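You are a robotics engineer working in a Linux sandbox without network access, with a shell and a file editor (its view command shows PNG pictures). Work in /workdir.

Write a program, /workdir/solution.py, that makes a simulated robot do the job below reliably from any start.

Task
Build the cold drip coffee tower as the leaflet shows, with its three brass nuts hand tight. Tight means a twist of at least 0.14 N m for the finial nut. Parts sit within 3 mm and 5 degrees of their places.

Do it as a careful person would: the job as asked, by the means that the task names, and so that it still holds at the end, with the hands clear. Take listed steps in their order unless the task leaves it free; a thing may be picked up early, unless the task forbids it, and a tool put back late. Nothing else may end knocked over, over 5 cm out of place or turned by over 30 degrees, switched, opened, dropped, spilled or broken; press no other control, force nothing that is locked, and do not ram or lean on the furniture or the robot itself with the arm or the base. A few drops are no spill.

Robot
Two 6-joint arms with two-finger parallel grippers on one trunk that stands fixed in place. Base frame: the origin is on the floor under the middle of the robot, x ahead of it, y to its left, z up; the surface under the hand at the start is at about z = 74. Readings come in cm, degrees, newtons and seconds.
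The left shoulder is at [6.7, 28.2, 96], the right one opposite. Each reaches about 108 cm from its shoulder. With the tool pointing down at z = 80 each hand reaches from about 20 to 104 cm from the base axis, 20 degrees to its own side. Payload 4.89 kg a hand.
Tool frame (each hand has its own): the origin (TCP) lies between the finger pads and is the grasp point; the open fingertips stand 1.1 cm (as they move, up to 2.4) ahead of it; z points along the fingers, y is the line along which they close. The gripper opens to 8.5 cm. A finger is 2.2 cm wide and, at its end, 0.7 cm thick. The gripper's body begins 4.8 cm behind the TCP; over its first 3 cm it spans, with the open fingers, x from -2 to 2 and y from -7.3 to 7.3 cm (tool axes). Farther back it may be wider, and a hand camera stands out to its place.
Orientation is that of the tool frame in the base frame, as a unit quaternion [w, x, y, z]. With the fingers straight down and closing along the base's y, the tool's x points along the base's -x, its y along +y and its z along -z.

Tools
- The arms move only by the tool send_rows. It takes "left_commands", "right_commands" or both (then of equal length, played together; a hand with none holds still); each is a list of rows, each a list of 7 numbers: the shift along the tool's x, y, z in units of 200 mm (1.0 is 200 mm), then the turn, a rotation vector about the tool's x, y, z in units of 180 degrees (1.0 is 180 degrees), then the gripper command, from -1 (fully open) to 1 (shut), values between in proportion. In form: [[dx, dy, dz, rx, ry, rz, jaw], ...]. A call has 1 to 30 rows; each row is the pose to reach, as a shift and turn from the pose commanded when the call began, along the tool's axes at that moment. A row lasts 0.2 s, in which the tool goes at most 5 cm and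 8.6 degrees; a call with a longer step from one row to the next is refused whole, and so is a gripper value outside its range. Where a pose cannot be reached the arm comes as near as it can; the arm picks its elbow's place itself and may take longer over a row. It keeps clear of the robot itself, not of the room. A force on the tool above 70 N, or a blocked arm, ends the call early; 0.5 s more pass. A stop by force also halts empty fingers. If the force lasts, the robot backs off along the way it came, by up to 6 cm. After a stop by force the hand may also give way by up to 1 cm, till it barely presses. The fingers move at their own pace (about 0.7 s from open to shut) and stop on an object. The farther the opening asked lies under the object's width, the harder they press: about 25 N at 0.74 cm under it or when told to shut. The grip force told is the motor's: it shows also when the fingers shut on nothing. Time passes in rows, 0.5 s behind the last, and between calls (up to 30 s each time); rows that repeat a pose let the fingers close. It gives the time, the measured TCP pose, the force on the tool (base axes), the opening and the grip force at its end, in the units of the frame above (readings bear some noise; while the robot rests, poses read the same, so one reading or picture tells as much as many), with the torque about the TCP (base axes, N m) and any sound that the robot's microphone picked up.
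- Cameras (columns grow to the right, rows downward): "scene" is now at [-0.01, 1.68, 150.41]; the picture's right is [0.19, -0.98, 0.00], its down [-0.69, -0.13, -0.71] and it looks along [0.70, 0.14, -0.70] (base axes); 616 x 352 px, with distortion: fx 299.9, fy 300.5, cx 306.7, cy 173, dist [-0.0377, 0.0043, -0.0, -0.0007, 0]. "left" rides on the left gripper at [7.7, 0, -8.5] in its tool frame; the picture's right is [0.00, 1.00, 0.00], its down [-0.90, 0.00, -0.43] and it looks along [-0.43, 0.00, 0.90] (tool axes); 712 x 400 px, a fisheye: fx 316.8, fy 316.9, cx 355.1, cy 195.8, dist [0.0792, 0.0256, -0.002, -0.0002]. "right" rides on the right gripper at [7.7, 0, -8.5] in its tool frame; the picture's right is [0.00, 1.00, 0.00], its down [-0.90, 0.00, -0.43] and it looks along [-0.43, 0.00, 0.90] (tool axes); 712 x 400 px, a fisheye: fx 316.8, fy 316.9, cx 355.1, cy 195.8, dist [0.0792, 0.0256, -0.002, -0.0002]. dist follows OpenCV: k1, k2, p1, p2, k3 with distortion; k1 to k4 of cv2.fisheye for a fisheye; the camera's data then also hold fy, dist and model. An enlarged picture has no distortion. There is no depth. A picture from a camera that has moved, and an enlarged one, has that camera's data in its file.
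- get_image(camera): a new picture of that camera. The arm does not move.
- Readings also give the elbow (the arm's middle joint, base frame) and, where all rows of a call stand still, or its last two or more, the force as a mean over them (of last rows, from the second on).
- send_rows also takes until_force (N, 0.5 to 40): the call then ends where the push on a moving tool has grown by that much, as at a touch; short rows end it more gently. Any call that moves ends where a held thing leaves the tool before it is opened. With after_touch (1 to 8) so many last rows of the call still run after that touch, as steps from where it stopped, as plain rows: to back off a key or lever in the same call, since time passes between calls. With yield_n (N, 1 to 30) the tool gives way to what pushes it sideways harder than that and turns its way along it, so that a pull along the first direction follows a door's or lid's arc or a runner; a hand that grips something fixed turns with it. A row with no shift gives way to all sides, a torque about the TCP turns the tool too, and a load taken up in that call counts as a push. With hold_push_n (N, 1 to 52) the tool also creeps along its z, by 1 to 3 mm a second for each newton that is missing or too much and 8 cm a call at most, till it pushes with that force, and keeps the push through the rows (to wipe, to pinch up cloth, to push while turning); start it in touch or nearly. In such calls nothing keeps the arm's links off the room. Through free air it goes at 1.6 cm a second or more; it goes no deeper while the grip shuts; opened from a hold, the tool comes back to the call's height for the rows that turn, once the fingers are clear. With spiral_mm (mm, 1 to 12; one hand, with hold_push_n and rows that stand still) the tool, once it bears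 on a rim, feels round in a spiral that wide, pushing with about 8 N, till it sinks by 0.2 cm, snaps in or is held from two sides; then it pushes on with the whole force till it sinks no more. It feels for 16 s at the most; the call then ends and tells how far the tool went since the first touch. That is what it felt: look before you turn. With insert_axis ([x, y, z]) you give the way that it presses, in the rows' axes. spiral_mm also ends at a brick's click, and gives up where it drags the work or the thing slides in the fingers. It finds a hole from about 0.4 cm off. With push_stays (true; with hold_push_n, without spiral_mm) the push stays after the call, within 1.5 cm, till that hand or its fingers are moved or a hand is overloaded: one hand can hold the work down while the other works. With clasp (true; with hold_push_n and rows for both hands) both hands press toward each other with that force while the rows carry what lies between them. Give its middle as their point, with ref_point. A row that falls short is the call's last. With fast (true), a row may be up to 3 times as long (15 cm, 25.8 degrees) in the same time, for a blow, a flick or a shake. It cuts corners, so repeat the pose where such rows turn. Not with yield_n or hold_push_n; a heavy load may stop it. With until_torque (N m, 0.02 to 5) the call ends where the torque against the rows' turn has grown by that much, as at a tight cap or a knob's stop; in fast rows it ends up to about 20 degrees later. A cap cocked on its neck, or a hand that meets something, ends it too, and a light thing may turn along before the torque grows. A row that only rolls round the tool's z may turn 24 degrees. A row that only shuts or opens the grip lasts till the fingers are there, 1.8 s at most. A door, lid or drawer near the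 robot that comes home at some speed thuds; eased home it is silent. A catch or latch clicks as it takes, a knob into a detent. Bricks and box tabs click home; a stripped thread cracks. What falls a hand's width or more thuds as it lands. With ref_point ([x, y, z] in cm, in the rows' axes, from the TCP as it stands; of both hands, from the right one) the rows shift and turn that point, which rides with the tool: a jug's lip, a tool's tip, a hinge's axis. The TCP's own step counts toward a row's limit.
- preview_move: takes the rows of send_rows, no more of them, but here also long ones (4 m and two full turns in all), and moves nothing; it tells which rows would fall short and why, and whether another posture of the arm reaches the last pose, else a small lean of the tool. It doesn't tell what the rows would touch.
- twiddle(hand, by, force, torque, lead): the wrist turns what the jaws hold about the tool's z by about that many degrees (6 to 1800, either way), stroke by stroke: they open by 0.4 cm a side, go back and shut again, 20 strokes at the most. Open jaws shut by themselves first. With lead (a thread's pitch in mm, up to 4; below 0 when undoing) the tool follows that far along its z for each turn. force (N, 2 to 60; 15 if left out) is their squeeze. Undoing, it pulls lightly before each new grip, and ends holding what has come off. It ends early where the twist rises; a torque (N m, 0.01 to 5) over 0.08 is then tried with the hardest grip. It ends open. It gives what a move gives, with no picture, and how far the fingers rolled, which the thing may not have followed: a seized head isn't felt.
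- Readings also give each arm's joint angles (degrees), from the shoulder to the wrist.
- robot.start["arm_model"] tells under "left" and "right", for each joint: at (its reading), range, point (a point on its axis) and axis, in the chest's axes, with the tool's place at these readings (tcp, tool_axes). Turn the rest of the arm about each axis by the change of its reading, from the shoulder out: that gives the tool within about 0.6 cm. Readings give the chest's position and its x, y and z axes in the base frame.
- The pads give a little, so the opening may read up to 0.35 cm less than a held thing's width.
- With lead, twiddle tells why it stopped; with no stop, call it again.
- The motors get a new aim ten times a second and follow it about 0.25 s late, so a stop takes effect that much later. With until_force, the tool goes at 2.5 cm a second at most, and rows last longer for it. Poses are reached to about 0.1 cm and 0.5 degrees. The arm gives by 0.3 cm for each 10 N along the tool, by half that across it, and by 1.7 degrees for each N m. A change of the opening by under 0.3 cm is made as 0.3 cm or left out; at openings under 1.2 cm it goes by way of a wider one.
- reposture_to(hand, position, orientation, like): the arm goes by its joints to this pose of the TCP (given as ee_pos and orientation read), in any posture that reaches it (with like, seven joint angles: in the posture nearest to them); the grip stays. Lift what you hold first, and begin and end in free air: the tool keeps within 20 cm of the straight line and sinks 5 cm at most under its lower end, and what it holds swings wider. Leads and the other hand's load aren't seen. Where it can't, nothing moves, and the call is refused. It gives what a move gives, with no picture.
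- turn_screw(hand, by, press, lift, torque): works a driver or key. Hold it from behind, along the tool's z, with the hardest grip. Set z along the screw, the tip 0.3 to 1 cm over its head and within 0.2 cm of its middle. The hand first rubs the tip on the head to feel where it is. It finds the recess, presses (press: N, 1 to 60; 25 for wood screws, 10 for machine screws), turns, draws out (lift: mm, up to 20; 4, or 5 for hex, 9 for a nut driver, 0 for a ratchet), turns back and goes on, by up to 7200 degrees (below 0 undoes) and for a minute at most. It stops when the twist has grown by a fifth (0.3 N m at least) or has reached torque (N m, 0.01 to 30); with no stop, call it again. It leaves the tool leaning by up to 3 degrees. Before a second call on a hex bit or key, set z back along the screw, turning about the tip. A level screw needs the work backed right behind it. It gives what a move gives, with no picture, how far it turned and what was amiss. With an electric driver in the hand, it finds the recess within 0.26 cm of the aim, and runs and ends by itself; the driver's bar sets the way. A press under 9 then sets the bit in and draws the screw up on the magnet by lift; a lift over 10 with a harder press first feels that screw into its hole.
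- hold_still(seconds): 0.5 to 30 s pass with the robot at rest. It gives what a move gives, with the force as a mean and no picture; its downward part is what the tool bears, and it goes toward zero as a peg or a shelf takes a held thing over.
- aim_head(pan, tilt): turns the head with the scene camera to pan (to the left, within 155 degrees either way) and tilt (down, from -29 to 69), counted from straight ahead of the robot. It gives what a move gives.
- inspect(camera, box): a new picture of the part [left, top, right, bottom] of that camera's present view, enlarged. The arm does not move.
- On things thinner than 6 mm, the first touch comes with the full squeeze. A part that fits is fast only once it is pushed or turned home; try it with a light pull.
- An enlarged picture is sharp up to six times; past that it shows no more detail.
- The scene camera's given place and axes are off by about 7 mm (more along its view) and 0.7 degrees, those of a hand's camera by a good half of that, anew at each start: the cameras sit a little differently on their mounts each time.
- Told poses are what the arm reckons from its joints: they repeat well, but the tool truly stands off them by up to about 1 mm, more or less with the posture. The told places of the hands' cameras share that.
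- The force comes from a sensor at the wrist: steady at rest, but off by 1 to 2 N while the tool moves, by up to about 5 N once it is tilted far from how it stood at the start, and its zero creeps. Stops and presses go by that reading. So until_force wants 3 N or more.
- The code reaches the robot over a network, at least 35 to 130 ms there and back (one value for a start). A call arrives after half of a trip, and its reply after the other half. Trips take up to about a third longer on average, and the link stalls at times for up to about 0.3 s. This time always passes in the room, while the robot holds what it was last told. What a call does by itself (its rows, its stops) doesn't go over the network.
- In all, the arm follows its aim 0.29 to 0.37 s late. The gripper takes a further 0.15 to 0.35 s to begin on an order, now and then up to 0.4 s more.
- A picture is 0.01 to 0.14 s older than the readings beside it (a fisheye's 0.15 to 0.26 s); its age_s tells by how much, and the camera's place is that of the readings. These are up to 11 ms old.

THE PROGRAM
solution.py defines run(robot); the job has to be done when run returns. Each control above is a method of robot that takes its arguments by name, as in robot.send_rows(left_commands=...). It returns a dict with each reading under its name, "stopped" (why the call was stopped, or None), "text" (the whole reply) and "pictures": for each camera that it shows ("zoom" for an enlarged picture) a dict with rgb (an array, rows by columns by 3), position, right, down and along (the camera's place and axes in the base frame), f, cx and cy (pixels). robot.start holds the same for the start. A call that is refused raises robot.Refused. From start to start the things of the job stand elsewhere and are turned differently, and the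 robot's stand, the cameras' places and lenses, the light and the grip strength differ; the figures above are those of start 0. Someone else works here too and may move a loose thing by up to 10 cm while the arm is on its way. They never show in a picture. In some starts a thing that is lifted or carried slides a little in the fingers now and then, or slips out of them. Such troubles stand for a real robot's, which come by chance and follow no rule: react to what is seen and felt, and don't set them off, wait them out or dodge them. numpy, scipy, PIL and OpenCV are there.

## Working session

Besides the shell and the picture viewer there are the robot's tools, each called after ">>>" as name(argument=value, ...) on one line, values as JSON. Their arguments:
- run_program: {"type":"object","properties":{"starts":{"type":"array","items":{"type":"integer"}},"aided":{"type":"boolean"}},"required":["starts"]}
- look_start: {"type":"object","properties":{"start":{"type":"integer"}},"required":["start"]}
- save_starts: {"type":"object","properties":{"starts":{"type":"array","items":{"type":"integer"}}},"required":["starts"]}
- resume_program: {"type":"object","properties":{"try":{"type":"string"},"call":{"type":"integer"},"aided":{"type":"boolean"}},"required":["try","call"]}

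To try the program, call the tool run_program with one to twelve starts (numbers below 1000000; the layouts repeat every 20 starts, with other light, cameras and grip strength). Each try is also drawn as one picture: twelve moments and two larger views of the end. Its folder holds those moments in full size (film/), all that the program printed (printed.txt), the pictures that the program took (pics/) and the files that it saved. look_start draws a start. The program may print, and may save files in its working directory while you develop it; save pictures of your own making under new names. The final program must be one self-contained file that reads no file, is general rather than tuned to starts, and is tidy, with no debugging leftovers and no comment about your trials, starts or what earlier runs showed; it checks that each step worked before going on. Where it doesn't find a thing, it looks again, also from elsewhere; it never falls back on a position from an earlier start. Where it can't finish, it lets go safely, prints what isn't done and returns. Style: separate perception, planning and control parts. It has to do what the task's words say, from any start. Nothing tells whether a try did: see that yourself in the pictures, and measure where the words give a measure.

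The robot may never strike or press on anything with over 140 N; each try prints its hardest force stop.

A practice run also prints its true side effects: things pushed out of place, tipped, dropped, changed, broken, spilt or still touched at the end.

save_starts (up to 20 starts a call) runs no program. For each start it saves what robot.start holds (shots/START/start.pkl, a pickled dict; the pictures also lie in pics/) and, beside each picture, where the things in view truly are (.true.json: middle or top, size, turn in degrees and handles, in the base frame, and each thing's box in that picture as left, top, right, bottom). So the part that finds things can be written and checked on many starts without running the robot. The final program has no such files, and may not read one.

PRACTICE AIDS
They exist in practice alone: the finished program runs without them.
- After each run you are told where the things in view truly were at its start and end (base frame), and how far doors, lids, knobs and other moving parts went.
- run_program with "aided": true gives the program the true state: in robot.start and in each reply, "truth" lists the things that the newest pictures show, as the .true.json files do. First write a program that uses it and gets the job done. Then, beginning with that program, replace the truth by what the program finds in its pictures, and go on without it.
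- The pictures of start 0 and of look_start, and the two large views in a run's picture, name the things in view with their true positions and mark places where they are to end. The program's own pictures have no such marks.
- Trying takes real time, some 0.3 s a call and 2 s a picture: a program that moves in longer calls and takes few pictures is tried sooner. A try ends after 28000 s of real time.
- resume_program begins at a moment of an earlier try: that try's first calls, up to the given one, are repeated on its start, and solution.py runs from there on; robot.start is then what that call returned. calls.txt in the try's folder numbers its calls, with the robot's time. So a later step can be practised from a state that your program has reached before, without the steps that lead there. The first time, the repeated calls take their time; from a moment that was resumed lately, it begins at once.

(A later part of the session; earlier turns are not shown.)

```bash
cd /workdir; cat dev/src/40_arm.py dev/src/45_room.py dev/src/55_tow.py dev/src/58_steps.py
```

```text
# ======================================================================================
# Planning
# ======================================================================================

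class Arm:
    """One arm with its elbow up. Its angles are heading, lean, elbow, wrist pitch, swing and roll."""

    UPPER, FORE, OFFSET, WRIST, HAND = 42.5, 39.2, 13.33, 10.0, 24.2
    LOW = np.array([-75, -40, 9, -100, -65, -172])
    HIGH = np.array([75, 105, 150, 60, 65, 172])
    STEPS = np.array([1.5, 1.5, 2, 4, 4, 8])

    def __init__(self, start, hand):
        self.inward = -1 if hand == "left" else 1
        shoulder = np.array(start["arm_model"][hand]["point"][0]) @ np.array(start["chest axes"])
        self.base = shift(*(shoulder + start["chest position"]))

    def angles(self, tools):
        """The angles for tool poses; NaN where a pose is out of reach."""
        wrist = place_of(tools) - self.HAND * tools[..., :3, 2] - place_of(self.base)
        with np.errstate(invalid="ignore"):
            out = np.sqrt(wrist[..., 0] ** 2 + wrist[..., 1] ** 2 - self.OFFSET ** 2)
            heading = np.arctan2(wrist[..., 1], wrist[..., 0]) - np.arctan2(self.inward * self.OFFSET, out)
            local = turns(2, -np.degrees(heading)) @ tools
            pitch = np.arctan2(-local[..., 0, 2], -local[..., 2, 2])
            swing = np.arcsin(np.clip(local[..., 1, 2], -1, 1))
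            roll = np.arctan2(-local[..., 1, 0], local[..., 1, 1])
            x, z = out - self.WRIST * np.cos(pitch), wrist[..., 2] + self.WRIST * np.sin(pitch)
            elbow = np.arccos((x * x + z * z - self.UPPER ** 2 - self.FORE ** 2) / (2 * self.UPPER * self.FORE))
            lean = np.arctan2(x, z) - np.arctan2(self.FORE * np.sin(elbow), self.UPPER + self.FORE * np.cos(elbow))
        return np.degrees(np.stack([heading, lean, elbow, pitch, swing, roll], -1))

    def allows(self, angles):
        return ((angles >= self.LOW) & (angles <= self.HIGH)).all(-1)

    def joints(self, angles):
        """The places of the elbow and of the wrist's three joints."""
        heading, lean, elbow, pitch = np.moveaxis(np.radians(angles[..., :4]), -1, 0)
        zero = np.zeros_like(heading)
        first = self.UPPER * np.stack([np.sin(lean), zero, np.cos(lean)], -1)
        second = first + self.FORE * np.stack([np.sin(lean + elbow), zero, np.cos(lean + elbow)], -1)
        third = second + [0, self.inward * self.OFFSET, 0]
        fourth = third + self.WRIST * np.stack([np.cos(pitch), zero, -np.sin(pitch)], -1)
        return carry(self.base @ turns(2, angles[..., 0]), np.stack([first, second, third, fourth], -2))

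    def tools(self, angles):
        poses = (turns(2, angles[..., 0]) @ turns(1, angles[..., 3]) @ turns(0, angles[..., 4])
                 @ turns(2, angles[..., 5]) @ pointing_down())
        poses[..., :3, 3] = self.joints(angles)[..., 3, :] + self.HAND * poses[..., :3, 2]
        return poses

    def reaches(self, tools):
        return self.allows(self.angles(tools))

    def link_spheres(self, angles):
        """Spheres (x, y, z, radius) that fill the forearm and the wrist."""
        elbow, first, second, third = np.moveaxis(self.joints(angles), -2, 0)
        points = [elbow + (first - elbow) * share for share in (0.2, 0.4, 0.55, 0.7, 0.85, 1)]
        points = np.stack(points + [(first + second) / 2, second, third], -2)
        radii = np.broadcast_to([4.6, 4.6, 4.6, 4.6, 4.6, 5.8, 4.6, 5.8, 5.8], points.shape[:-1])
        return np.concatenate([points, radii[..., None]], -1)

    def sweep(self, start, goal):
        """Tool poses, a finger's width apart, along the way on which every joint turns evenly."""
        first, last = self.angles(start), self.angles(goal)
        return self.tools(np.linspace(first, last, int(np.nan_to_num(np.abs(last - first) / self.STEPS).max()) + 2))

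    def at_heights(self, tools, heights):
        """Each tool pose at each height, drawn toward the shoulder as far as that takes."""
        poses = np.repeat(tools[:, None], len(heights), 1)
        poses[..., 2, 3] = heights
        far = np.ones(poses.shape[:2], bool)
        for _ in range(60):
            far[far] = ~(self.angles(poses[far])[:, 2] >= self.LOW[2])
            poses[far, :2, 3] += 0.5 * unit((place_of(self.base) - place_of(poses[far]))[:, :2])
        return poses


HOMES = {"left": shift(45, 50, 110) @ pointing_down(), "right": shift(45, -50, 110) @ pointing_down()}
CEILING = TABLE_Z + 60
BLOCKED = 1e6


class Room:
    """All that an arm has to keep clear of, and the tool poses at which picking or placing has failed."""

    def __init__(self, arms):
        self.arms, self.things, self.table, self.back, self.failures = arms, [], None, None, []
        self.ys = np.arange(-80.0, 100.0)

    def furnish(self, things, table):
        self.things = [part for thing in things for part in parts_of(thing)]
        self.table = table
        # Behind the farthest parts stands the leaflet; that side counts as a slope.
        self.back = np.full(len(self.ys), 98.0)
        for thing in things:
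            x, y, _ = thing.outline().T
            aside = np.maximum(np.maximum(y.min() - self.ys, self.ys - y.max()) - 6, 0)
            self.back = np.maximum(self.back, x.max() + 2.5 - aside)

    def of_kind(self, kind, built_in=False):
        return [thing for thing in self.things if thing.kind == kind and thing.built_in == built_in]

    def loose_parts(self):
        return [thing for thing in self.things if not thing.built_in and thing.kind not in ("foot", "rack")]

    def imagined(self, without=(), added=()):
        room = copy.copy(self)
        room.things = [thing for thing in self.things if thing not in without] + list(added)
        return room

    def gaps(self, hand, tools, opening, carried=None, target=None):
        """The free room round each sphere of an arm, its hand and the points that it carries."""
        arm, other = self.arms[hand], HANDS[hand == "left"]
        local = hand_spheres(opening)
        if carried is not None:
            local = np.r_[local, np.c_[carried, np.full(len(carried), 0.1)]]
        links = arm.link_spheres(arm.angles(tools))
        points = np.concatenate([carry(tools, local[:, :3]), links[..., :3]], -2)
        radii = np.r_[local[:, 3], links.reshape(-1, *links.shape[-2:])[0, :, 3]]
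        x, y, z = np.moveaxis(points - UP * TABLE_Z, -1, 0)
        gaps = np.minimum(z, 0.87 * (np.interp(y, self.ys, self.back) + 0.55 * z - x))
        gaps = np.minimum(gaps, np.hypot(self.table.read(self.table.from_clutter, points),
                                         np.maximum(z - REST_HEIGHT, 0)))
        for *centre, radius in self.arms[other].link_spheres(self.arms[other].angles(HOMES[other]))[3:]:
            gaps = np.minimum(gaps, np.linalg.norm(points - centre, axis=-1) - radius - 4)
        for thing in self.things:
            bulk = math.hypot(radius_of(thing.kind), height_of(thing.kind) / 2)
            near = np.linalg.norm(points - thing.middle, axis=-1) < bulk + radii + 4
            if near.any():
                doubt = 0 if thing.built_in or thing is target else 0.3
                gaps[near] = np.minimum(gaps[near], thing.gaps(points[near]) - doubt)
        return gaps - radii

    def effort(self, hand, tools, opening, target=None):
        """A cost for each row of tool poses; infinite if one is out of reach or touches something."""
        angles = self.arms[hand].angles(tools)
        possible = self.arms[hand].allows(angles).all(-1)
        costs = np.full(possible.shape, np.inf)
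        if possible.any():
            gaps = self.gaps(hand, tools[possible], opening, target=target).min(1)
            heading, _, elbow, _, swing, roll = np.moveaxis(np.abs(angles[possible]).max(1), -1, 0)
            strain = (heading / 60) ** 2 + (swing / 45) ** 2 + (roll / 170) ** 2
            strain += np.maximum(35 - angles[possible][..., 2].min(1), 0) / 10
            tight = (np.maximum(1.6 - gaps, 0) ** 2).sum(1) * 0.4
            costs[possible] = np.where(gaps.min(1) > 0.08, strain + tight, np.inf)
        return costs + 4 * sum(alike(tools[:, 0], failure) for failure in self.failures)

    def route(self, hand, start, goal, opening, carried=None):
        """Legs of tool poses, plumb and level by turns, that lead from start to goal; None if all are blocked.

        A load is carried low, and an empty hand passes above the loose parts.
        """
        arm, ends = self.arms[hand], (start[2, 3], goal[2, 3])
        heights = np.unique(np.r_[np.arange(min(ends), CEILING, 2.0), ends])
        grid, (first, last) = arm.at_heights(arm.sweep(start, goal), heights), np.searchsorted(heights, ends)
        grid[0, first], grid[-1, last] = start, goal
        gaps = self.gaps(hand, grid, opening, carried)
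        least = np.minimum(np.minimum(gaps[0, first], gaps[-1, last]), 0.1) - 0.05
        nearness = np.where((gaps > least).all(-1), 3 * (np.maximum(2.5 - gaps, 0) ** 2).sum(-1), BLOCKED)
        above = heights - TABLE_Z
        habit = 0.5 * np.maximum(14 - above, 0) if carried is None else 0.15 * above
        across = cumulative_trapezoid(1 + 3 * nearness + habit, axis=0, initial=0)
        upward = cumulative_trapezoid(1 + nearness, heights / 2, axis=1, initial=0)
        # The way is level at one height up to some step, and at a second height from there on.
        k, a, b = np.ix_(*(range(size) for size in (len(grid), len(heights), len(heights))))
        costs = (abs(upward[0, a] - upward[0, first]) + across[k, a] + abs(upward[k, b] - upward[k, a])
                 + across[-1, b] - across[k, b] + abs(upward[-1, last] - upward[-1, b])
                 + 3 * (a != first) + 6 * (a != b) + 3 * (b != last) + 1e-4 * k)
        if not costs.min() < BLOCKED / 100:
            return None
        k, a, b = np.unravel_index(costs.argmin(), costs.shape)
        corners = [(0, first), (0, a), (k, a), (k, b), (len(grid) - 1, b), (len(grid) - 1, last)]
        return [grid[from_to(here[0], there[0]), from_to(here[1], there[1])]
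                for here, there in zip(corners, corners[1:]) if here != there]

    def outlooks(self, hand, points, distance, screens=NO_SCREENS):
        """Free tool poses from which a hand's camera sees some points past its open fingers."""
        stand_off = turn(y=-12) @ shift(z=-distance) @ turn(y=12) @ shift(*-CAMERA_PLACE)
        tools = np.array([shift(*points.mean(0)) @ pointing_down(yaw, pitch) @ stand_off
                          for pitch in (-12, 8, 28, 45) for yaw in range(0, 360, 30)])
        tools = tools[carry(tools, hand_spheres(WIDE_OPEN)[:, :3])[..., 2].min(1) > TABLE_Z + 12]
        return [tool for tool in tools if self.is_free(hand, tool)
                and hidden(points, place_of(tool @ shift(*CAMERA_PLACE)), screens).mean() < 0.5]

    def is_free(self, hand, tool):
        return self.arms[hand].reaches(tool) and self.gaps(hand, tool[None], WIDE_OPEN).min() > 2.5


def diverse(tools, count):
    """So many of the tool poses, turned as differently as can be."""
    chosen, tools = tools[:1], np.array(tools)
    while len(chosen) < min(count, len(tools)):
        nearness = np.max([np.einsum("nij,ij->n", tools[:, :3, :3], tool[:3, :3]) for tool in chosen], 0)
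        chosen.append(tools[nearness.argmin()])
    return chosen


NUT_HOVER_Z = 107.5
TOW_STEP = 0.5


@dataclass
class Tow:
    """The foot is drawn by one of its pegs; path holds its poses on the way."""
    post: np.ndarray
    path: np.ndarray
    in_the_way: list


def trailing(foot, post, headings, count):
    """The poses of the foot as a peg is drawn straight along each heading: it trails behind the peg."""
    ways = np.c_[np.cos(np.radians(headings)), np.sin(np.radians(headings))]
    pegs, yaws, path = np.tile((foot @ post)[:2, 3], (len(ways), 1)), np.full(len(ways), yaw_of(foot)), []
    lever = place_of(post) - place_of(FOOT_MIDDLE)
    for _ in range(count):
        poses = shifts(0, pegs[:, 0]) @ shifts(1, pegs[:, 1]) @ shift(z=foot[2, 3]) @ turns(2, yaws)
        path.append(poses @ inverse(post))
        arms = poses[:, :2, :3] @ lever
        swing = (arms[:, 0] * ways[:, 1] - arms[:, 1] * ways[:, 0]) / (9.0 ** 2 + lever @ lever)
        pegs, yaws = pegs + TOW_STEP * ways, yaws + np.degrees(swing) * TOW_STEP
    return np.stack(path, 1)


def site_faults(room, feet):
    """For poses of the foot: the least elbow bend that a nut leaves, and how far off the farther arm is."""
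    tools = np.zeros(feet.shape[:-2] + (3, 4, 4)) + pointing_down()
    tools[..., :3, 3] = carry(feet, place_of(np.array(POSTS))) * (1, 1, 0) + UP * NUT_HOVER_Z
    bends = np.max([np.nan_to_num(arm.angles(tools)[..., 2]) for arm in room.arms.values()], 0).min(-1)
    reach = [np.linalg.norm((place_of(feet) - place_of(arm.base))[..., :2], axis=-1) for arm in room.arms.values()]
    return bends, np.max(reach, 0)


def peg_moves(room, foot, post, heading):
    """The hands and grasps that can hold a peg, best first; across the pull the pads hold it best."""
    moves, spins, peg = [], post @ spins_of("foot"), 1.0
    for hand, pitch in itertools.product(HANDS, (0, 15, -15, 30, -30, 45, -45)):
        grasp = pinch(np.eye(4), peg, 2.25, pitch, 8)
        costs = pick_efforts(room, hand, foot, grasp, spins) + abs(pitch) / 10
        costs += 2 * np.abs((foot.pose @ spins)[:, :2, 0] @ heading)
        moves += [Move(foot, hand, grasp, spin, None, cost) for spin, cost in zip(spins, costs) if np.isfinite(cost)]
    return sorted(moves, key=lambda move: move.cost)


def plan_tow(room, foot):
    """The best straight pull that brings the tower's top within reach, or None if none is needed."""
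    bend, reach = site_faults(room, foot.pose)
    if bend > 20 and reach < 88:
        return None
    rim = carry(FOOT_MIDDLE, np.array([(8 * a, 7.3 * b, 0) for a in np.linspace(-1, 1, 7)
                                       for b in np.linspace(-1, 1, 7) if max(abs(a), abs(b)) == 1]))
    best, best_cost = None, np.inf
    for post in POSTS:
        headings = np.arange(100, 261, 5)
        paths = trailing(foot.pose, post, headings, 90)
        points = carry(paths, rim)
        fixed = room.table.read(room.table.from_clutter, points).min(-1)
        small = {}
        for thing in room.things:
            if thing.kind in SMALL_STOCK:
                gaps = Thing("foot", np.eye(4)).gaps(place_of(inverse(paths) @ thing.pose), level=True)
                gaps = np.minimum.accumulate(gaps - radius_of(thing.kind), 1)
                small[thing] = gaps < min(1.5, 0.7 * gaps[0, 0])
            elif thing is not foot:
                fixed = np.minimum(fixed, thing.gaps(points, level=True).min(-1))
        lengths = np.arange(paths.shape[1]) * TOW_STEP
        allowed = fixed >= np.minimum(0.7 * fixed[0, 0] + 0.04 * lengths, 2)
        allowed &= room.table.read(room.table.inside, points).min(-1) > 1.5
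        bends, reaches = site_faults(room, paths)
        lever = (foot.pose @ post - foot.pose @ FOOT_MIDDLE)[:2, 3]
        leading = np.c_[np.cos(np.radians(headings)), np.sin(np.radians(headings))] @ unit(lever)
        costs = (0.15 * lengths + 1.5 * sum(small.values()) + 0.5 * np.maximum(32 - bends, 0) + 30 * (bends < 22)
                 + 0.5 * np.maximum(reaches - 82, 0) + 0.6 * np.maximum(5 - fixed, 0) + 2 * (1 - leading[:, None]))
        costs[~np.logical_and.accumulate(allowed, 1) | (lengths < 1)] = np.inf
        row, end = np.unravel_index(costs.argmin(), costs.shape)
        if costs[row, end] < best_cost and peg_moves(room, foot, post, unit(lever)):
            best_cost = costs[row, end]
            best = Tow(post, paths[row, :end + 1], [thing for thing in small if small[thing][row, end]])
    if bend > 20 and (best is None or len(best.path) < 6):
        return None
    if best is None:
        raise Mishap("there is no free way to draw the foot nearer")
    return best


def tow_move(room, foot, tow):
    """How to hold the peg for the next few cm of a tow, and the foot's poses on that leg."""
    leg = tow.path[:11]
    then = Thing("foot", leg[-1])
    for move in peg_moves(room, foot, tow.post, unit((leg[-1] @ tow.post - leg[0] @ tow.post)[:2, 3])):
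        if np.isfinite(pick_efforts(room.imagined([foot], [then]), move.hand, then, move.grasp, move.spin[None])[0]):
            return move, leg
    raise Mishap("no arm can draw the foot nearer")


@dataclass(eq=False)
class Stage:
    """A part, its pose over the foot or the topmost shelf, and how deep it engages what bears it."""
    kind: str
    base: str
    offset: np.ndarray
    depth: float

    @property
    def hover(self):
        return hover_height(self.kind, self.depth)


# A nut's seat is where its thread begins to bite, this high over the shelf.
THREAD_RUN = 0.57
LEAFLET = [
    Stage("carafe", "foot", shift(z=2), 0.5),
    Stage("funnel", "foot", shift(z=9.08), 0.9),
    *[Stage("long column", "foot", post @ shift(z=2), 1.5) for post in POSTS],
    Stage("shelf", "foot", shift(z=13.8), 2.7),
    Stage("filter holder", "shelf", shift(z=-0.3), 1.5),
    Stage("filter disc", "shelf", shift(z=1.6), 1.2),
    Stage("barrel", "shelf", shift(z=2.0), 0.8),
    Stage("spreader", "shelf", shift(z=7.08), 0.7),
    *[Stage("studded column", "shelf", post @ shift(z=1.2), 1.5) for post in POSTS],
    Stage("shelf", "shelf", shift(z=11.2), 2.4),
    *[Stage("nut", "shelf", post @ shift(z=1.2 + THREAD_RUN), 1.2 - THREAD_RUN) for post in POSTS],
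    Stage("valve", "shelf", shift(z=-0.2), 1.4),
    Stage("water glass", "shelf", shift(z=1.6), 1.6),
    Stage("lid", "shelf", shift(z=9.8), 0.8),
]


def base_of(room, stage):
    """The foot or shelf that a stage is measured from."""
    return max((thing for thing in room.things if thing.kind == stage.base and thing.built_in),
               key=lambda thing: thing.pose[2, 3])


def seat_of(room, stage):
    return level(base_of(room, stage).pose) @ stage.offset


def with_stages(room, stages):
    """The room as it will be once these stages stand."""
    for stage in stages:
        room = room.imagined(added=[Thing(stage.kind, seat_of(room, stage), built_in=True)])
    return room


def rescuing_move(room, stages):
    """A move that fetches a part which the next stage would put out of the arms' reach, or None."""
    bare = room.imagined(room.loose_parts())
    for part in room.loose_parts():
        if part.kind != stages[0].kind and not can_pick(with_stages(bare, stages[:1]).imagined(added=[part]), part):
            move = freeing_move(room, part, lambda then, parked: can_pick(
                with_stages(then, stages[:[stage.kind for stage in stages].index(parked.kind)]), parked, (0, 15)))
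            if move:
                return move
    return None


def next_move(room, stages):
    """The next move for the stages that are left, and the stage that it fits (None if it only parks)."""
    righting = (freeing_move(room, part) for part in room.loose_parts() if part.lying)
    move = next(filter(None, righting), None) or rescuing_move(room, stages)
    if move:
        return move, None
    now = list(itertools.takewhile(lambda stage: stage.kind == stages[0].kind, stages))
    parts = room.of_kind(stages[0].kind)
    fits = [(fitting_move(room, part, seat_of(room, stage), stage.hover), stage) for stage in now for part in parts]
    if any(move for move, _ in fits):
        return min((fit for fit in fits if fit[0]), key=lambda fit: fit[0].cost)
    seat, hover = seat_of(room, now[0]), now[0].hover
    for plan, part in itertools.product((parking_move, freeing_move), parts):
        move = plan(room, part, lambda then, parked: fitting_move(then, parked, seat, hover))
        if move:
            return move, None
    raise Mishap(f"no arm finds a way to fit the {stages[0].kind}")
```

```bash
cd /workdir; cat dev/src/50_grasp.py dev/src/60_hand.py
```

```text
# For each kind: its width between the pads, the height of the fingertips on it, the greatest pitch.
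GRIPS = {
    "carafe": (5.2, 5.6, 52), "funnel": (5.4, 0.2, 45), "filter holder": (6.0, 1.62, 52),
    "filter disc": (1.2, 0.55, 45), "barrel": (5.2, 2.8, 52), "spreader": (5.4, 0.35, 45), "nut": (2.2, 0.12, 45),
    "valve": (4.5, 1.9, 52), "water glass": (5.9, 5.5, 52), "lid": (1.6, 1.5, 45),
    "long column": (2.0, 8.0, 30), "studded column": (2.0, 6.2, 30),
}
# For each kind that can fall over: the height on its axis where it is then taken.
LYING_GRIPS = {"carafe": 6.6, "barrel": 3.0, "nut": 1.1, "valve": 2.6, "water glass": 5.5, "long column": 7.5,
               "studded column": 6.0}
PITCHES = (0, 15, -15, 30, -30, 38, -38, 45, -45, 52, -52)
SPARE_OPENING, RELEASE_OPENING = 1.4, 0.9


@dataclass
class Grasp:
    """The tool's pose in a part's frame, and what goes with it."""
    tool: np.ndarray
    width: float
    pitch: float
    back_off: float
    slack: float = 0.4

    @property
    def squeeze(self):
        """The opening to ask for a firm hold."""
        return self.width - self.slack - 0.7

    def holds(self, width):
        """Whether the fingers' opening fits a hold on the part."""
        return -self.slack < width - self.width < 0.35


@dataclass
class Move:
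    """How a hand takes a thing to a seat. The spin is a turn of the thing that doesn't show."""
    thing: Thing
    hand: str
    grasp: Grasp
    spin: np.ndarray
    seat: np.ndarray
    cost: float

    @property
    def taking(self):
        return self.thing.pose @ self.spin @ self.grasp.tool

    def over_seat(self, height):
        return shift(z=height) @ self.seat @ self.grasp.tool


def pinch(frame, width, low, pitch, top):
    """A grasp across the frame's y, with the fingertips at the height low."""
    sine, cosine = abs(math.sin(math.radians(pitch))), math.cos(math.radians(pitch))
    pads = shift(z=low + 0.38 + 0.72 * (sine + cosine)) @ pointing_down(0, pitch)
    tool = pads @ shift(z=1.1 - finger_reach(width))
    return Grasp(frame @ tool, width, pitch, max(7.0, top - low + 3))


NUT_GRASP = pinch(np.eye(4), *GRIPS["nut"][:2], 0, 0)


def lying_pinch(kind, pitch):
    """A grasp on a part that lies on its side: the fingertips go past its axis as far as the table allows."""
    width, sine, cosine = GRIPS[kind][0], abs(math.sin(math.radians(pitch))), math.cos(math.radians(pitch))
    past = min(1.1, (LYING_RADIUS[kind] - 0.15 - 1.1 * cosine) / sine)
    tool = shift(z=LYING_GRIPS[kind]) @ pointing_down(0, pitch) @ shift(z=past - finger_reach(width))
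    return Grasp(tool, width, pitch, 7.0)


def grasps_of(thing):
    kind = thing.kind
    if thing.lying:
        return [lying_pinch(kind, side * pitch) for pitch in (38, 45, 52, 60, 90) for side in (1, -1)]
    if kind == "shelf":
        # One finger goes into the bore and the other outside an edge.
        return [pinch(turn(z=yaw) @ shift(y=(edge + 1.75) / 2) @ turn(z=flip), edge - 1.75, 0.14, pitch, 8)
                for yaw, edge in ((0, 8.05), (90, 7.2), (180, 4.95), (270, 7.2))
                for flip in (0, 180) for pitch in (0, 10, -10, 20, -20)]
    width, low, steepest = GRIPS[kind]
    return [pinch(np.eye(4), width, low, pitch, height_of(kind)) for pitch in PITCHES if abs(pitch) <= steepest]


def spins_of(kind):
    return turns(2, np.arange(0, 360, 360 if kind == "shelf" else 90 if kind in ANGULAR else 10))


def first_lift(kind):
    """How far a thing has to go straight up: columns stand on pegs."""
    return 2.5 if kind in COLUMNS else 1.2


def hover_height(kind, depth=0.0):
    """How high over its seat a part is looked at, with the fingers clear of it afterwards."""
    low = GRIPS[kind][1] if kind in GRIPS else 0
    return max(depth + 4.0, height_of(kind) - low + 1.5)


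def pick_efforts(room, hand, thing, grasp, spins):
    tools = thing.pose @ spins @ grasp.tool
    way_in = tools[:, None] @ shifts(2, -grasp.back_off * np.array([0, 0.12, 0.3, 0.6, 1]))
    lifted = shift(z=first_lift(thing.kind)) @ tools[:, None]
    askew = 20 * np.abs(tools[:, 2, 1])
    return askew + room.effort(hand, np.concatenate([way_in, lifted], 1), grasp.width + SPARE_OPENING, target=thing)


def place_efforts(room, way, seats, hover):
    tools = seats @ way.grasp.tool
    way_in = shifts(2, hover * np.array([0, 0.15, 0.4, 0.7, 1])) @ tools[:, None]
    askew = 20 * np.abs(tools[:, 2, 1])
    return askew + room.imagined([way.thing]).effort(way.hand, way_in, way.grasp.width + RELEASE_OPENING)


def ways_to_pick(room, thing, pitches=(-90, 90)):
    """For each hand and grasp that can take a thing, the best spin. The seat is left open."""
    spins = spins_of(thing.kind)
    for grasp, hand in itertools.product(grasps_of(thing), HANDS):
        if pitches[0] <= grasp.pitch <= pitches[1]:
            costs = pick_efforts(room, hand, thing, grasp, spins) + abs(grasp.pitch) / 7 + (grasp.pitch > 30) * 3
            if np.isfinite(costs.min()):
                yield Move(thing, hand, grasp, spins[costs.argmin()], None, costs.min())


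def ways_to_snatch(room, nut):
    """For each hand, a way to get a nut out of an awkward place: from any side, however it lies.

    The nut then counts as upright in the fingers, so it is put down with the tool plumb, any way up.
    """
    grasp = replace(pinch(np.eye(4), 2.95, 0.15, 0, 0), slack=0.95)
    tools = np.array([pinch(np.eye(4), grasp.width, low, pitch, 0).tool
                      for low in (0.15, 0.45) for pitch in (0, 30, -30, 45, -45, -60, -70, -78)])
    spins = inverse(nut.pose) @ nut.footing @ combined(spins_of("nut"), tools) @ inverse(grasp.tool)
    for hand in HANDS:
        costs = pick_efforts(room, hand, nut, grasp, spins)
        if np.isfinite(costs.min()):
            yield Move(nut, hand, grasp, spins[costs.argmin()], None, costs.min())


def can_pick(room, thing, pitches=(-90, 90)):
    return next(ways_to_pick(room, thing, pitches), None) is not None


def can_carry(room, move, hover):
    """Whether a free way leads from where a thing is taken or held to over its seat."""
    load = carry(inverse(move.grasp.tool), Thing(move.thing.kind, np.eye(4)).outline(80))
    lifted = shift(z=first_lift(move.thing.kind)) @ move.taking
    return room.imagined([move.thing]).route(move.hand, way_out(move, lifted), move.over_seat(hover),
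                                             move.grasp.width, load) is not None


def way_out(move, lifted):
    """A nut may lie under a shelf, and has to come out the way that the fingers went in."""
    return lifted @ shift(z=-move.grasp.back_off * np.hypot(*lifted[:2, 2]) * (move.thing.kind == "nut"))


def cheapest(room, moves, hover):
    """The cheapest of some moves that can be carried through, or None."""
    moves = sorted((move for move in moves if np.isfinite(move.cost)), key=lambda move: move.cost)
    return next((move for move in moves[:4] if can_carry(room, move, hover)), None)


def completed(room, way, seat, hover):
    """A way to pick, with the best spin for setting the thing on a seat."""
    seats = seat @ spins_of(way.thing.kind)
    costs = way.cost + place_efforts(room, way, seats, hover)
    return replace(way, seat=seats[costs.argmin()], cost=costs.min())


def fitting_move(room, thing, seat, hover):
    """A move into the tower, with the tool so upright that its camera sees the seat."""
    return cheapest(room, (completed(room, way, seat, hover) for way in ways_to_pick(room, thing, (-15, 30))), hover)


def tightening_hand(room, nut):
    """The hand that is best placed to turn a nut on its stud, with its wrist going round."""
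    def effort(hand):
        tool = nut.pose @ NUT_GRASP.tool
        tools = tool @ turns(2, room.arms[hand].angles(tool)[5] + either_way(140, 20))
        return room.effort(hand, np.array([tools, shift(z=4) @ tools]), NUT_GRASP.width + RELEASE_OPENING, nut).sum()

    hand = min(HANDS, key=effort)
    if np.isinf(effort(hand)):
        raise Mishap("no arm can turn the nut")
    return hand


def free_spots(room, thing, radius, keep_off=()):
    """Places with so much bare table round them for a thing, the handiest first."""
    table = room.table
    points = table.points[::6, ::6].reshape(-1, 3)
    gaps = np.minimum(table.read(table.inside, points) - 3, table.read(table.from_clutter, points))
    for other in room.things:
        if other is not thing:
            gaps = np.minimum(gaps, other.gaps(points, level=True) - (3 if other.kind == "foot" else 0))
    for pose in keep_off:
        gaps = np.minimum(gaps, np.linalg.norm(points - place_of(pose), axis=1) - radius_of("foot"))
    reach = np.array([np.linalg.norm((points - place_of(arm.base))[:, :2], axis=1) for arm in room.arms.values()])
    costs = (np.maximum(radius + 7 - gaps, 0) + 0.15 * np.linalg.norm(points - place_of(thing.pose), axis=1)
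             + np.maximum(reach.min(0) - 84, 0) + 0.15 * np.maximum(reach.max(0) - 88, 0))
    order = [k for k in np.argsort(costs) if gaps[k] > radius + 1.5 and points[k, 0] + radius < 97]
    spots = []
    for k in order:
        if len(spots) < 30 and all(np.linalg.norm(points[k] - spot) > 4 for spot in spots):
            spots.append(points[k])
    return [shift(*spot) for spot in spots]


def is_handy(room, thing):
    return can_pick(room, thing, (0, 0))


def setting_down(room, ways, useful, keep_off=(), lying=False):
    """One of some ways to pick a thing, completed by a free spot where useful(room, thing) holds; or None."""
    if not ways:
        return None
    thing = ways[0].thing
    kind, rest, hover = thing.kind, on_its_side(thing.kind) if lying else np.eye(4), hover_height(thing.kind)
    for spot in free_spots(room, thing, max(radius_of(kind), lying * height_of(kind) / 2), keep_off):
        for yaw in range(0, 360, 45 if Thing(kind, rest).shows_its_yaw else 360):
            move = cheapest(room, (completed(room, way, spot @ turn(z=yaw) @ rest, hover) for way in ways), hover)
            if move:
                parked = Thing(kind, move.seat)
                if useful(room.imagined([thing], [parked]), parked):
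                    return move
    return None


def best_ways(room, thing, pitches=(-90, 90)):
    return sorted(ways_to_pick(room, thing, pitches), key=lambda way: way.cost)[:10]


def parking_move(room, thing, useful=is_handy, keep_off=()):
    """A move to a free spot where useful(room, thing) holds afterwards, or None.

    A fallen part that can't be stood up at once is first laid down where it can.
    """
    move = setting_down(room, best_ways(room, thing, (-60, 60)), useful, keep_off)
    if move is None and thing.lying:
        move = setting_down(room, best_ways(room, thing), lambda then, parked: can_pick(then, parked, (-45, -45)),
                            keep_off, lying=True)
    if move is None and thing.kind == "nut":
        move = setting_down(room, list(ways_to_snatch(room, thing)), is_handy, keep_off)
    return move


def shedding_move(room, move):
    """The move under way, changed so that it ends on a free spot of the table."""
    for lying in (False, True)[:1 + (move.thing.kind in LYING_RADIUS)]:
        shed = setting_down(room, [move], can_pick, lying=lying)
        if shed:
            return shed
    raise Mishap(f"there is no free spot for the {move.thing.kind}")


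def barring(room, way):
    """The loose parts that keep the arm from picking in this way."""
    others = [part for part in room.loose_parts() if part is not way.thing]
    return [part for part in others if np.isinf(
        pick_efforts(room.imagined(others, [part]), way.hand, way.thing, way.grasp, way.spin[None])[0])]


def freeing_move(room, thing, useful=is_handy, keep_off=()):
    """A move that parks a thing or, where the arm can't get at it, one of the parts in the way."""
    move = parking_move(room, thing, useful, keep_off)
    if move:
        return move
    ways = ways_to_pick(room.imagined([part for part in room.loose_parts() if part is not thing]), thing)
    for way in sorted(ways, key=lambda way: len(barring(room, way)) + 0.1 * way.cost):
        for part in barring(room, way):
            move = parking_move(room, part, lambda then, parked: is_handy(then, parked)
                                and parked not in barring(then, way), keep_off)
            if move:
                return move
    return None


# ======================================================================================
# Control
# ======================================================================================

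ROW_UNITS = np.repeat([20.0, 180.0], 3)
ROWS_A_CALL = 30
TOUCH = 4.0


def paced(tools, stride):
    """Poses for rows along a way: they start and end softly and shift by the stride at most."""
    steps = np.array([step_values(inverse(a) @ b) for a, b in zip(tools, tools[1:])])
    lengths = np.maximum(np.linalg.norm(steps[:, :3], axis=1) / stride, np.linalg.norm(steps[:, 3:], axis=1) / 7)
    marks = np.r_[0, np.cumsum(lengths + 1e-6)]
    if marks[-1] < 0.01:
        return [tools[-1]]
    pace = np.arange(1, math.ceil(marks[-1]) + 4)
    pace = np.minimum(np.minimum(pace, pace[::-1]), 4)
    places = np.interp(np.cumsum(pace) / pace.sum() * marks[-1], marks, np.arange(len(tools)))
    firsts = np.minimum(places.astype(int), len(tools) - 2)
    return [between(tools[first], tools[first + 1], place - first) for first, place in zip(firsts, places)]


class Hand:
    """One arm's moves, its gripper and its camera.

    While the hand holds a thing, move is the move under way and hold is the thing's pose in the tool's frame.
    """

    def __init__(self, robot, name):
        self.robot, self.name, self.reply = robot, name, robot.start
        self.opening, self.move, self.hold = WIDE_OPEN, None, None
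        self.lens, self.mount = robot.start["pictures"][name], np.eye(4)
        self.camera = inverse(self.tool) @ camera_pose(self.lens)

    def reading(self, what):
        return np.array(self.reply[f"{self.name}_{what}"], float)

    @property
    def tool(self):
        pose = shift(*self.reading("ee_pos"))
        pose[:3, :3] = Rotation.from_quat(np.roll(self.reading("orientation"), -1)).as_matrix()
        return pose

    @property
    def width(self):
        return float(self.reading("width"))

    def send(self, tools, **options):
        """Plays a row for each tool pose; returns why that was stopped, or None."""
        jaw, origin = float(np.clip(1 - 2 * self.opening / WIDE_OPEN, -1, 1)), self.tool
        for first in range(0, len(tools), ROWS_A_CALL):
            some = tools[first:first + ROWS_A_CALL]
            rows = [[*map(float, step_values(inverse(origin) @ tool) / ROW_UNITS), jaw] for tool in some]
            self.reply, origin = self.robot.send_rows(**{f"{self.name}_commands": rows}, **options), some[-1]
            if self.reply["stopped"]:
                break
        if self.move:
            self.check_hold()
        return self.reply["stopped"]

    def check_hold(self):
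        """Lets the held thing's pose ride along, and raises a setback if it has slipped out."""
        thing, grasp = self.move.thing, self.move.grasp
        thing.pose = self.tool @ self.hold
        if self.width < grasp.width - grasp.slack - 0.2:
            self.move = None
            raise Setback(f"the {thing.kind} slipped out of the fingers", thing)

    def follow(self, legs, stride):
        """Goes through free air along legs of tool poses, and comes to rest."""
        tools = [tool for leg in legs for tool in paced(leg, stride)]
        stop = self.send(tools + tools[-1:] * 2)
        if stop and self.move:
            self.send([self.tool] * 3)
        if stop:
            raise Setback(stop)

    def glide(self, *goals, stride=1.5):
        """Goes straight to one goal after the other."""
        self.follow(list(zip((self.tool, *goals), goals)), stride)

    def feel(self, goal, stride):
        """Goes straight toward a goal, but no farther than to a touch; returns why it stopped."""
        count = math.ceil(max(np.linalg.norm(place_of(goal - self.tool)) / stride, 1))
        return self.send([between(self.tool, goal, share) for share in np.linspace(0, 1, count + 1)[1:]] + [goal],
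                         until_force=TOUCH)

    def roll(self, angles, **options):
        """Turns the tool about its axis through these angles, clockwise for a nut; returns why it stopped."""
        return self.send(self.tool @ turns(2, np.array(angles, float)), **options)

    def twist(self, torque):
        """Gives a nut a short turn and opens; tells whether the twist rose to the torque."""
        self.reply = self.robot.twiddle(hand=self.name, by=90, lead=1.0, torque=torque)
        self.opening = self.width
        return "torque" in (self.reply["stopped"] or "")

    def grip(self, opening):
        self.opening = min(opening, WIDE_OPEN)
        self.send([self.tool])

    def zoom(self, box):
        picture = self.robot.inspect(camera=self.name, box=[int(side) for side in box])["pictures"]["zoom"]
        return View(picture, self.tool, self.width, self.mount)

    def look(self, points):
        """An enlarged picture that takes in these points."""
        lens = self.lens
        x, y, z = carry(inverse(self.tool @ self.mount @ self.camera), points).T
        angle = np.arctan2(np.hypot(x, y), z)
        bent = angle * np.polyval([*lens["dist"][::-1], 1], angle ** 2)
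        pixels = lens["f"] * bent[:, None] * unit(np.c_[x, y]) + (lens["cx"], lens["cy"])
        size = np.array(lens["rgb"].shape[1::-1])
        low, high = np.clip(pixels.min(0) - 8, 0, size - 20), np.clip(pixels.max(0) + 8, 20, size)
        return self.zoom([*low, *high])


class Hands:
    """Both hands, and their ways through the room. One works while the other waits at home."""

    def __init__(self, robot, room):
        self.named, self.room = {name: Hand(robot, name) for name in HANDS}, room

    def __iter__(self):
        return iter(self.named.values())

    def travel(self, hand, goal):
        """Takes a hand, and the thing that it holds, to a pose."""
        if not self.room.things:
            legs = [self.room.arms[hand.name].sweep(hand.tool, goal)]
        elif hand.move:
            held = hand.move.thing
            legs = self.room.imagined([held]).route(hand.name, hand.tool, goal, hand.width,
                                                    carry(inverse(hand.tool), held.outline(80)))
        else:
            legs = self.room.route(hand.name, hand.tool, goal, max(hand.opening, hand.width))
        if legs is None:
            raise Setback(f"the {hand.name} arm finds no free way")
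        hand.follow(legs, 4.0)

    def send_home(self, hand):
        if apart(hand.tool, HOMES[hand.name]) > 2:
            self.travel(hand, HOMES[hand.name])

    def turn_to(self, name):
        """The hand of this name, with the other one out of its way."""
        self.send_home(self.named[HANDS[name == "left"]])
        return self.named[name]

    def reach(self, name, goal):
        hand = self.turn_to(name)
        self.travel(hand, goal)
        return hand
```

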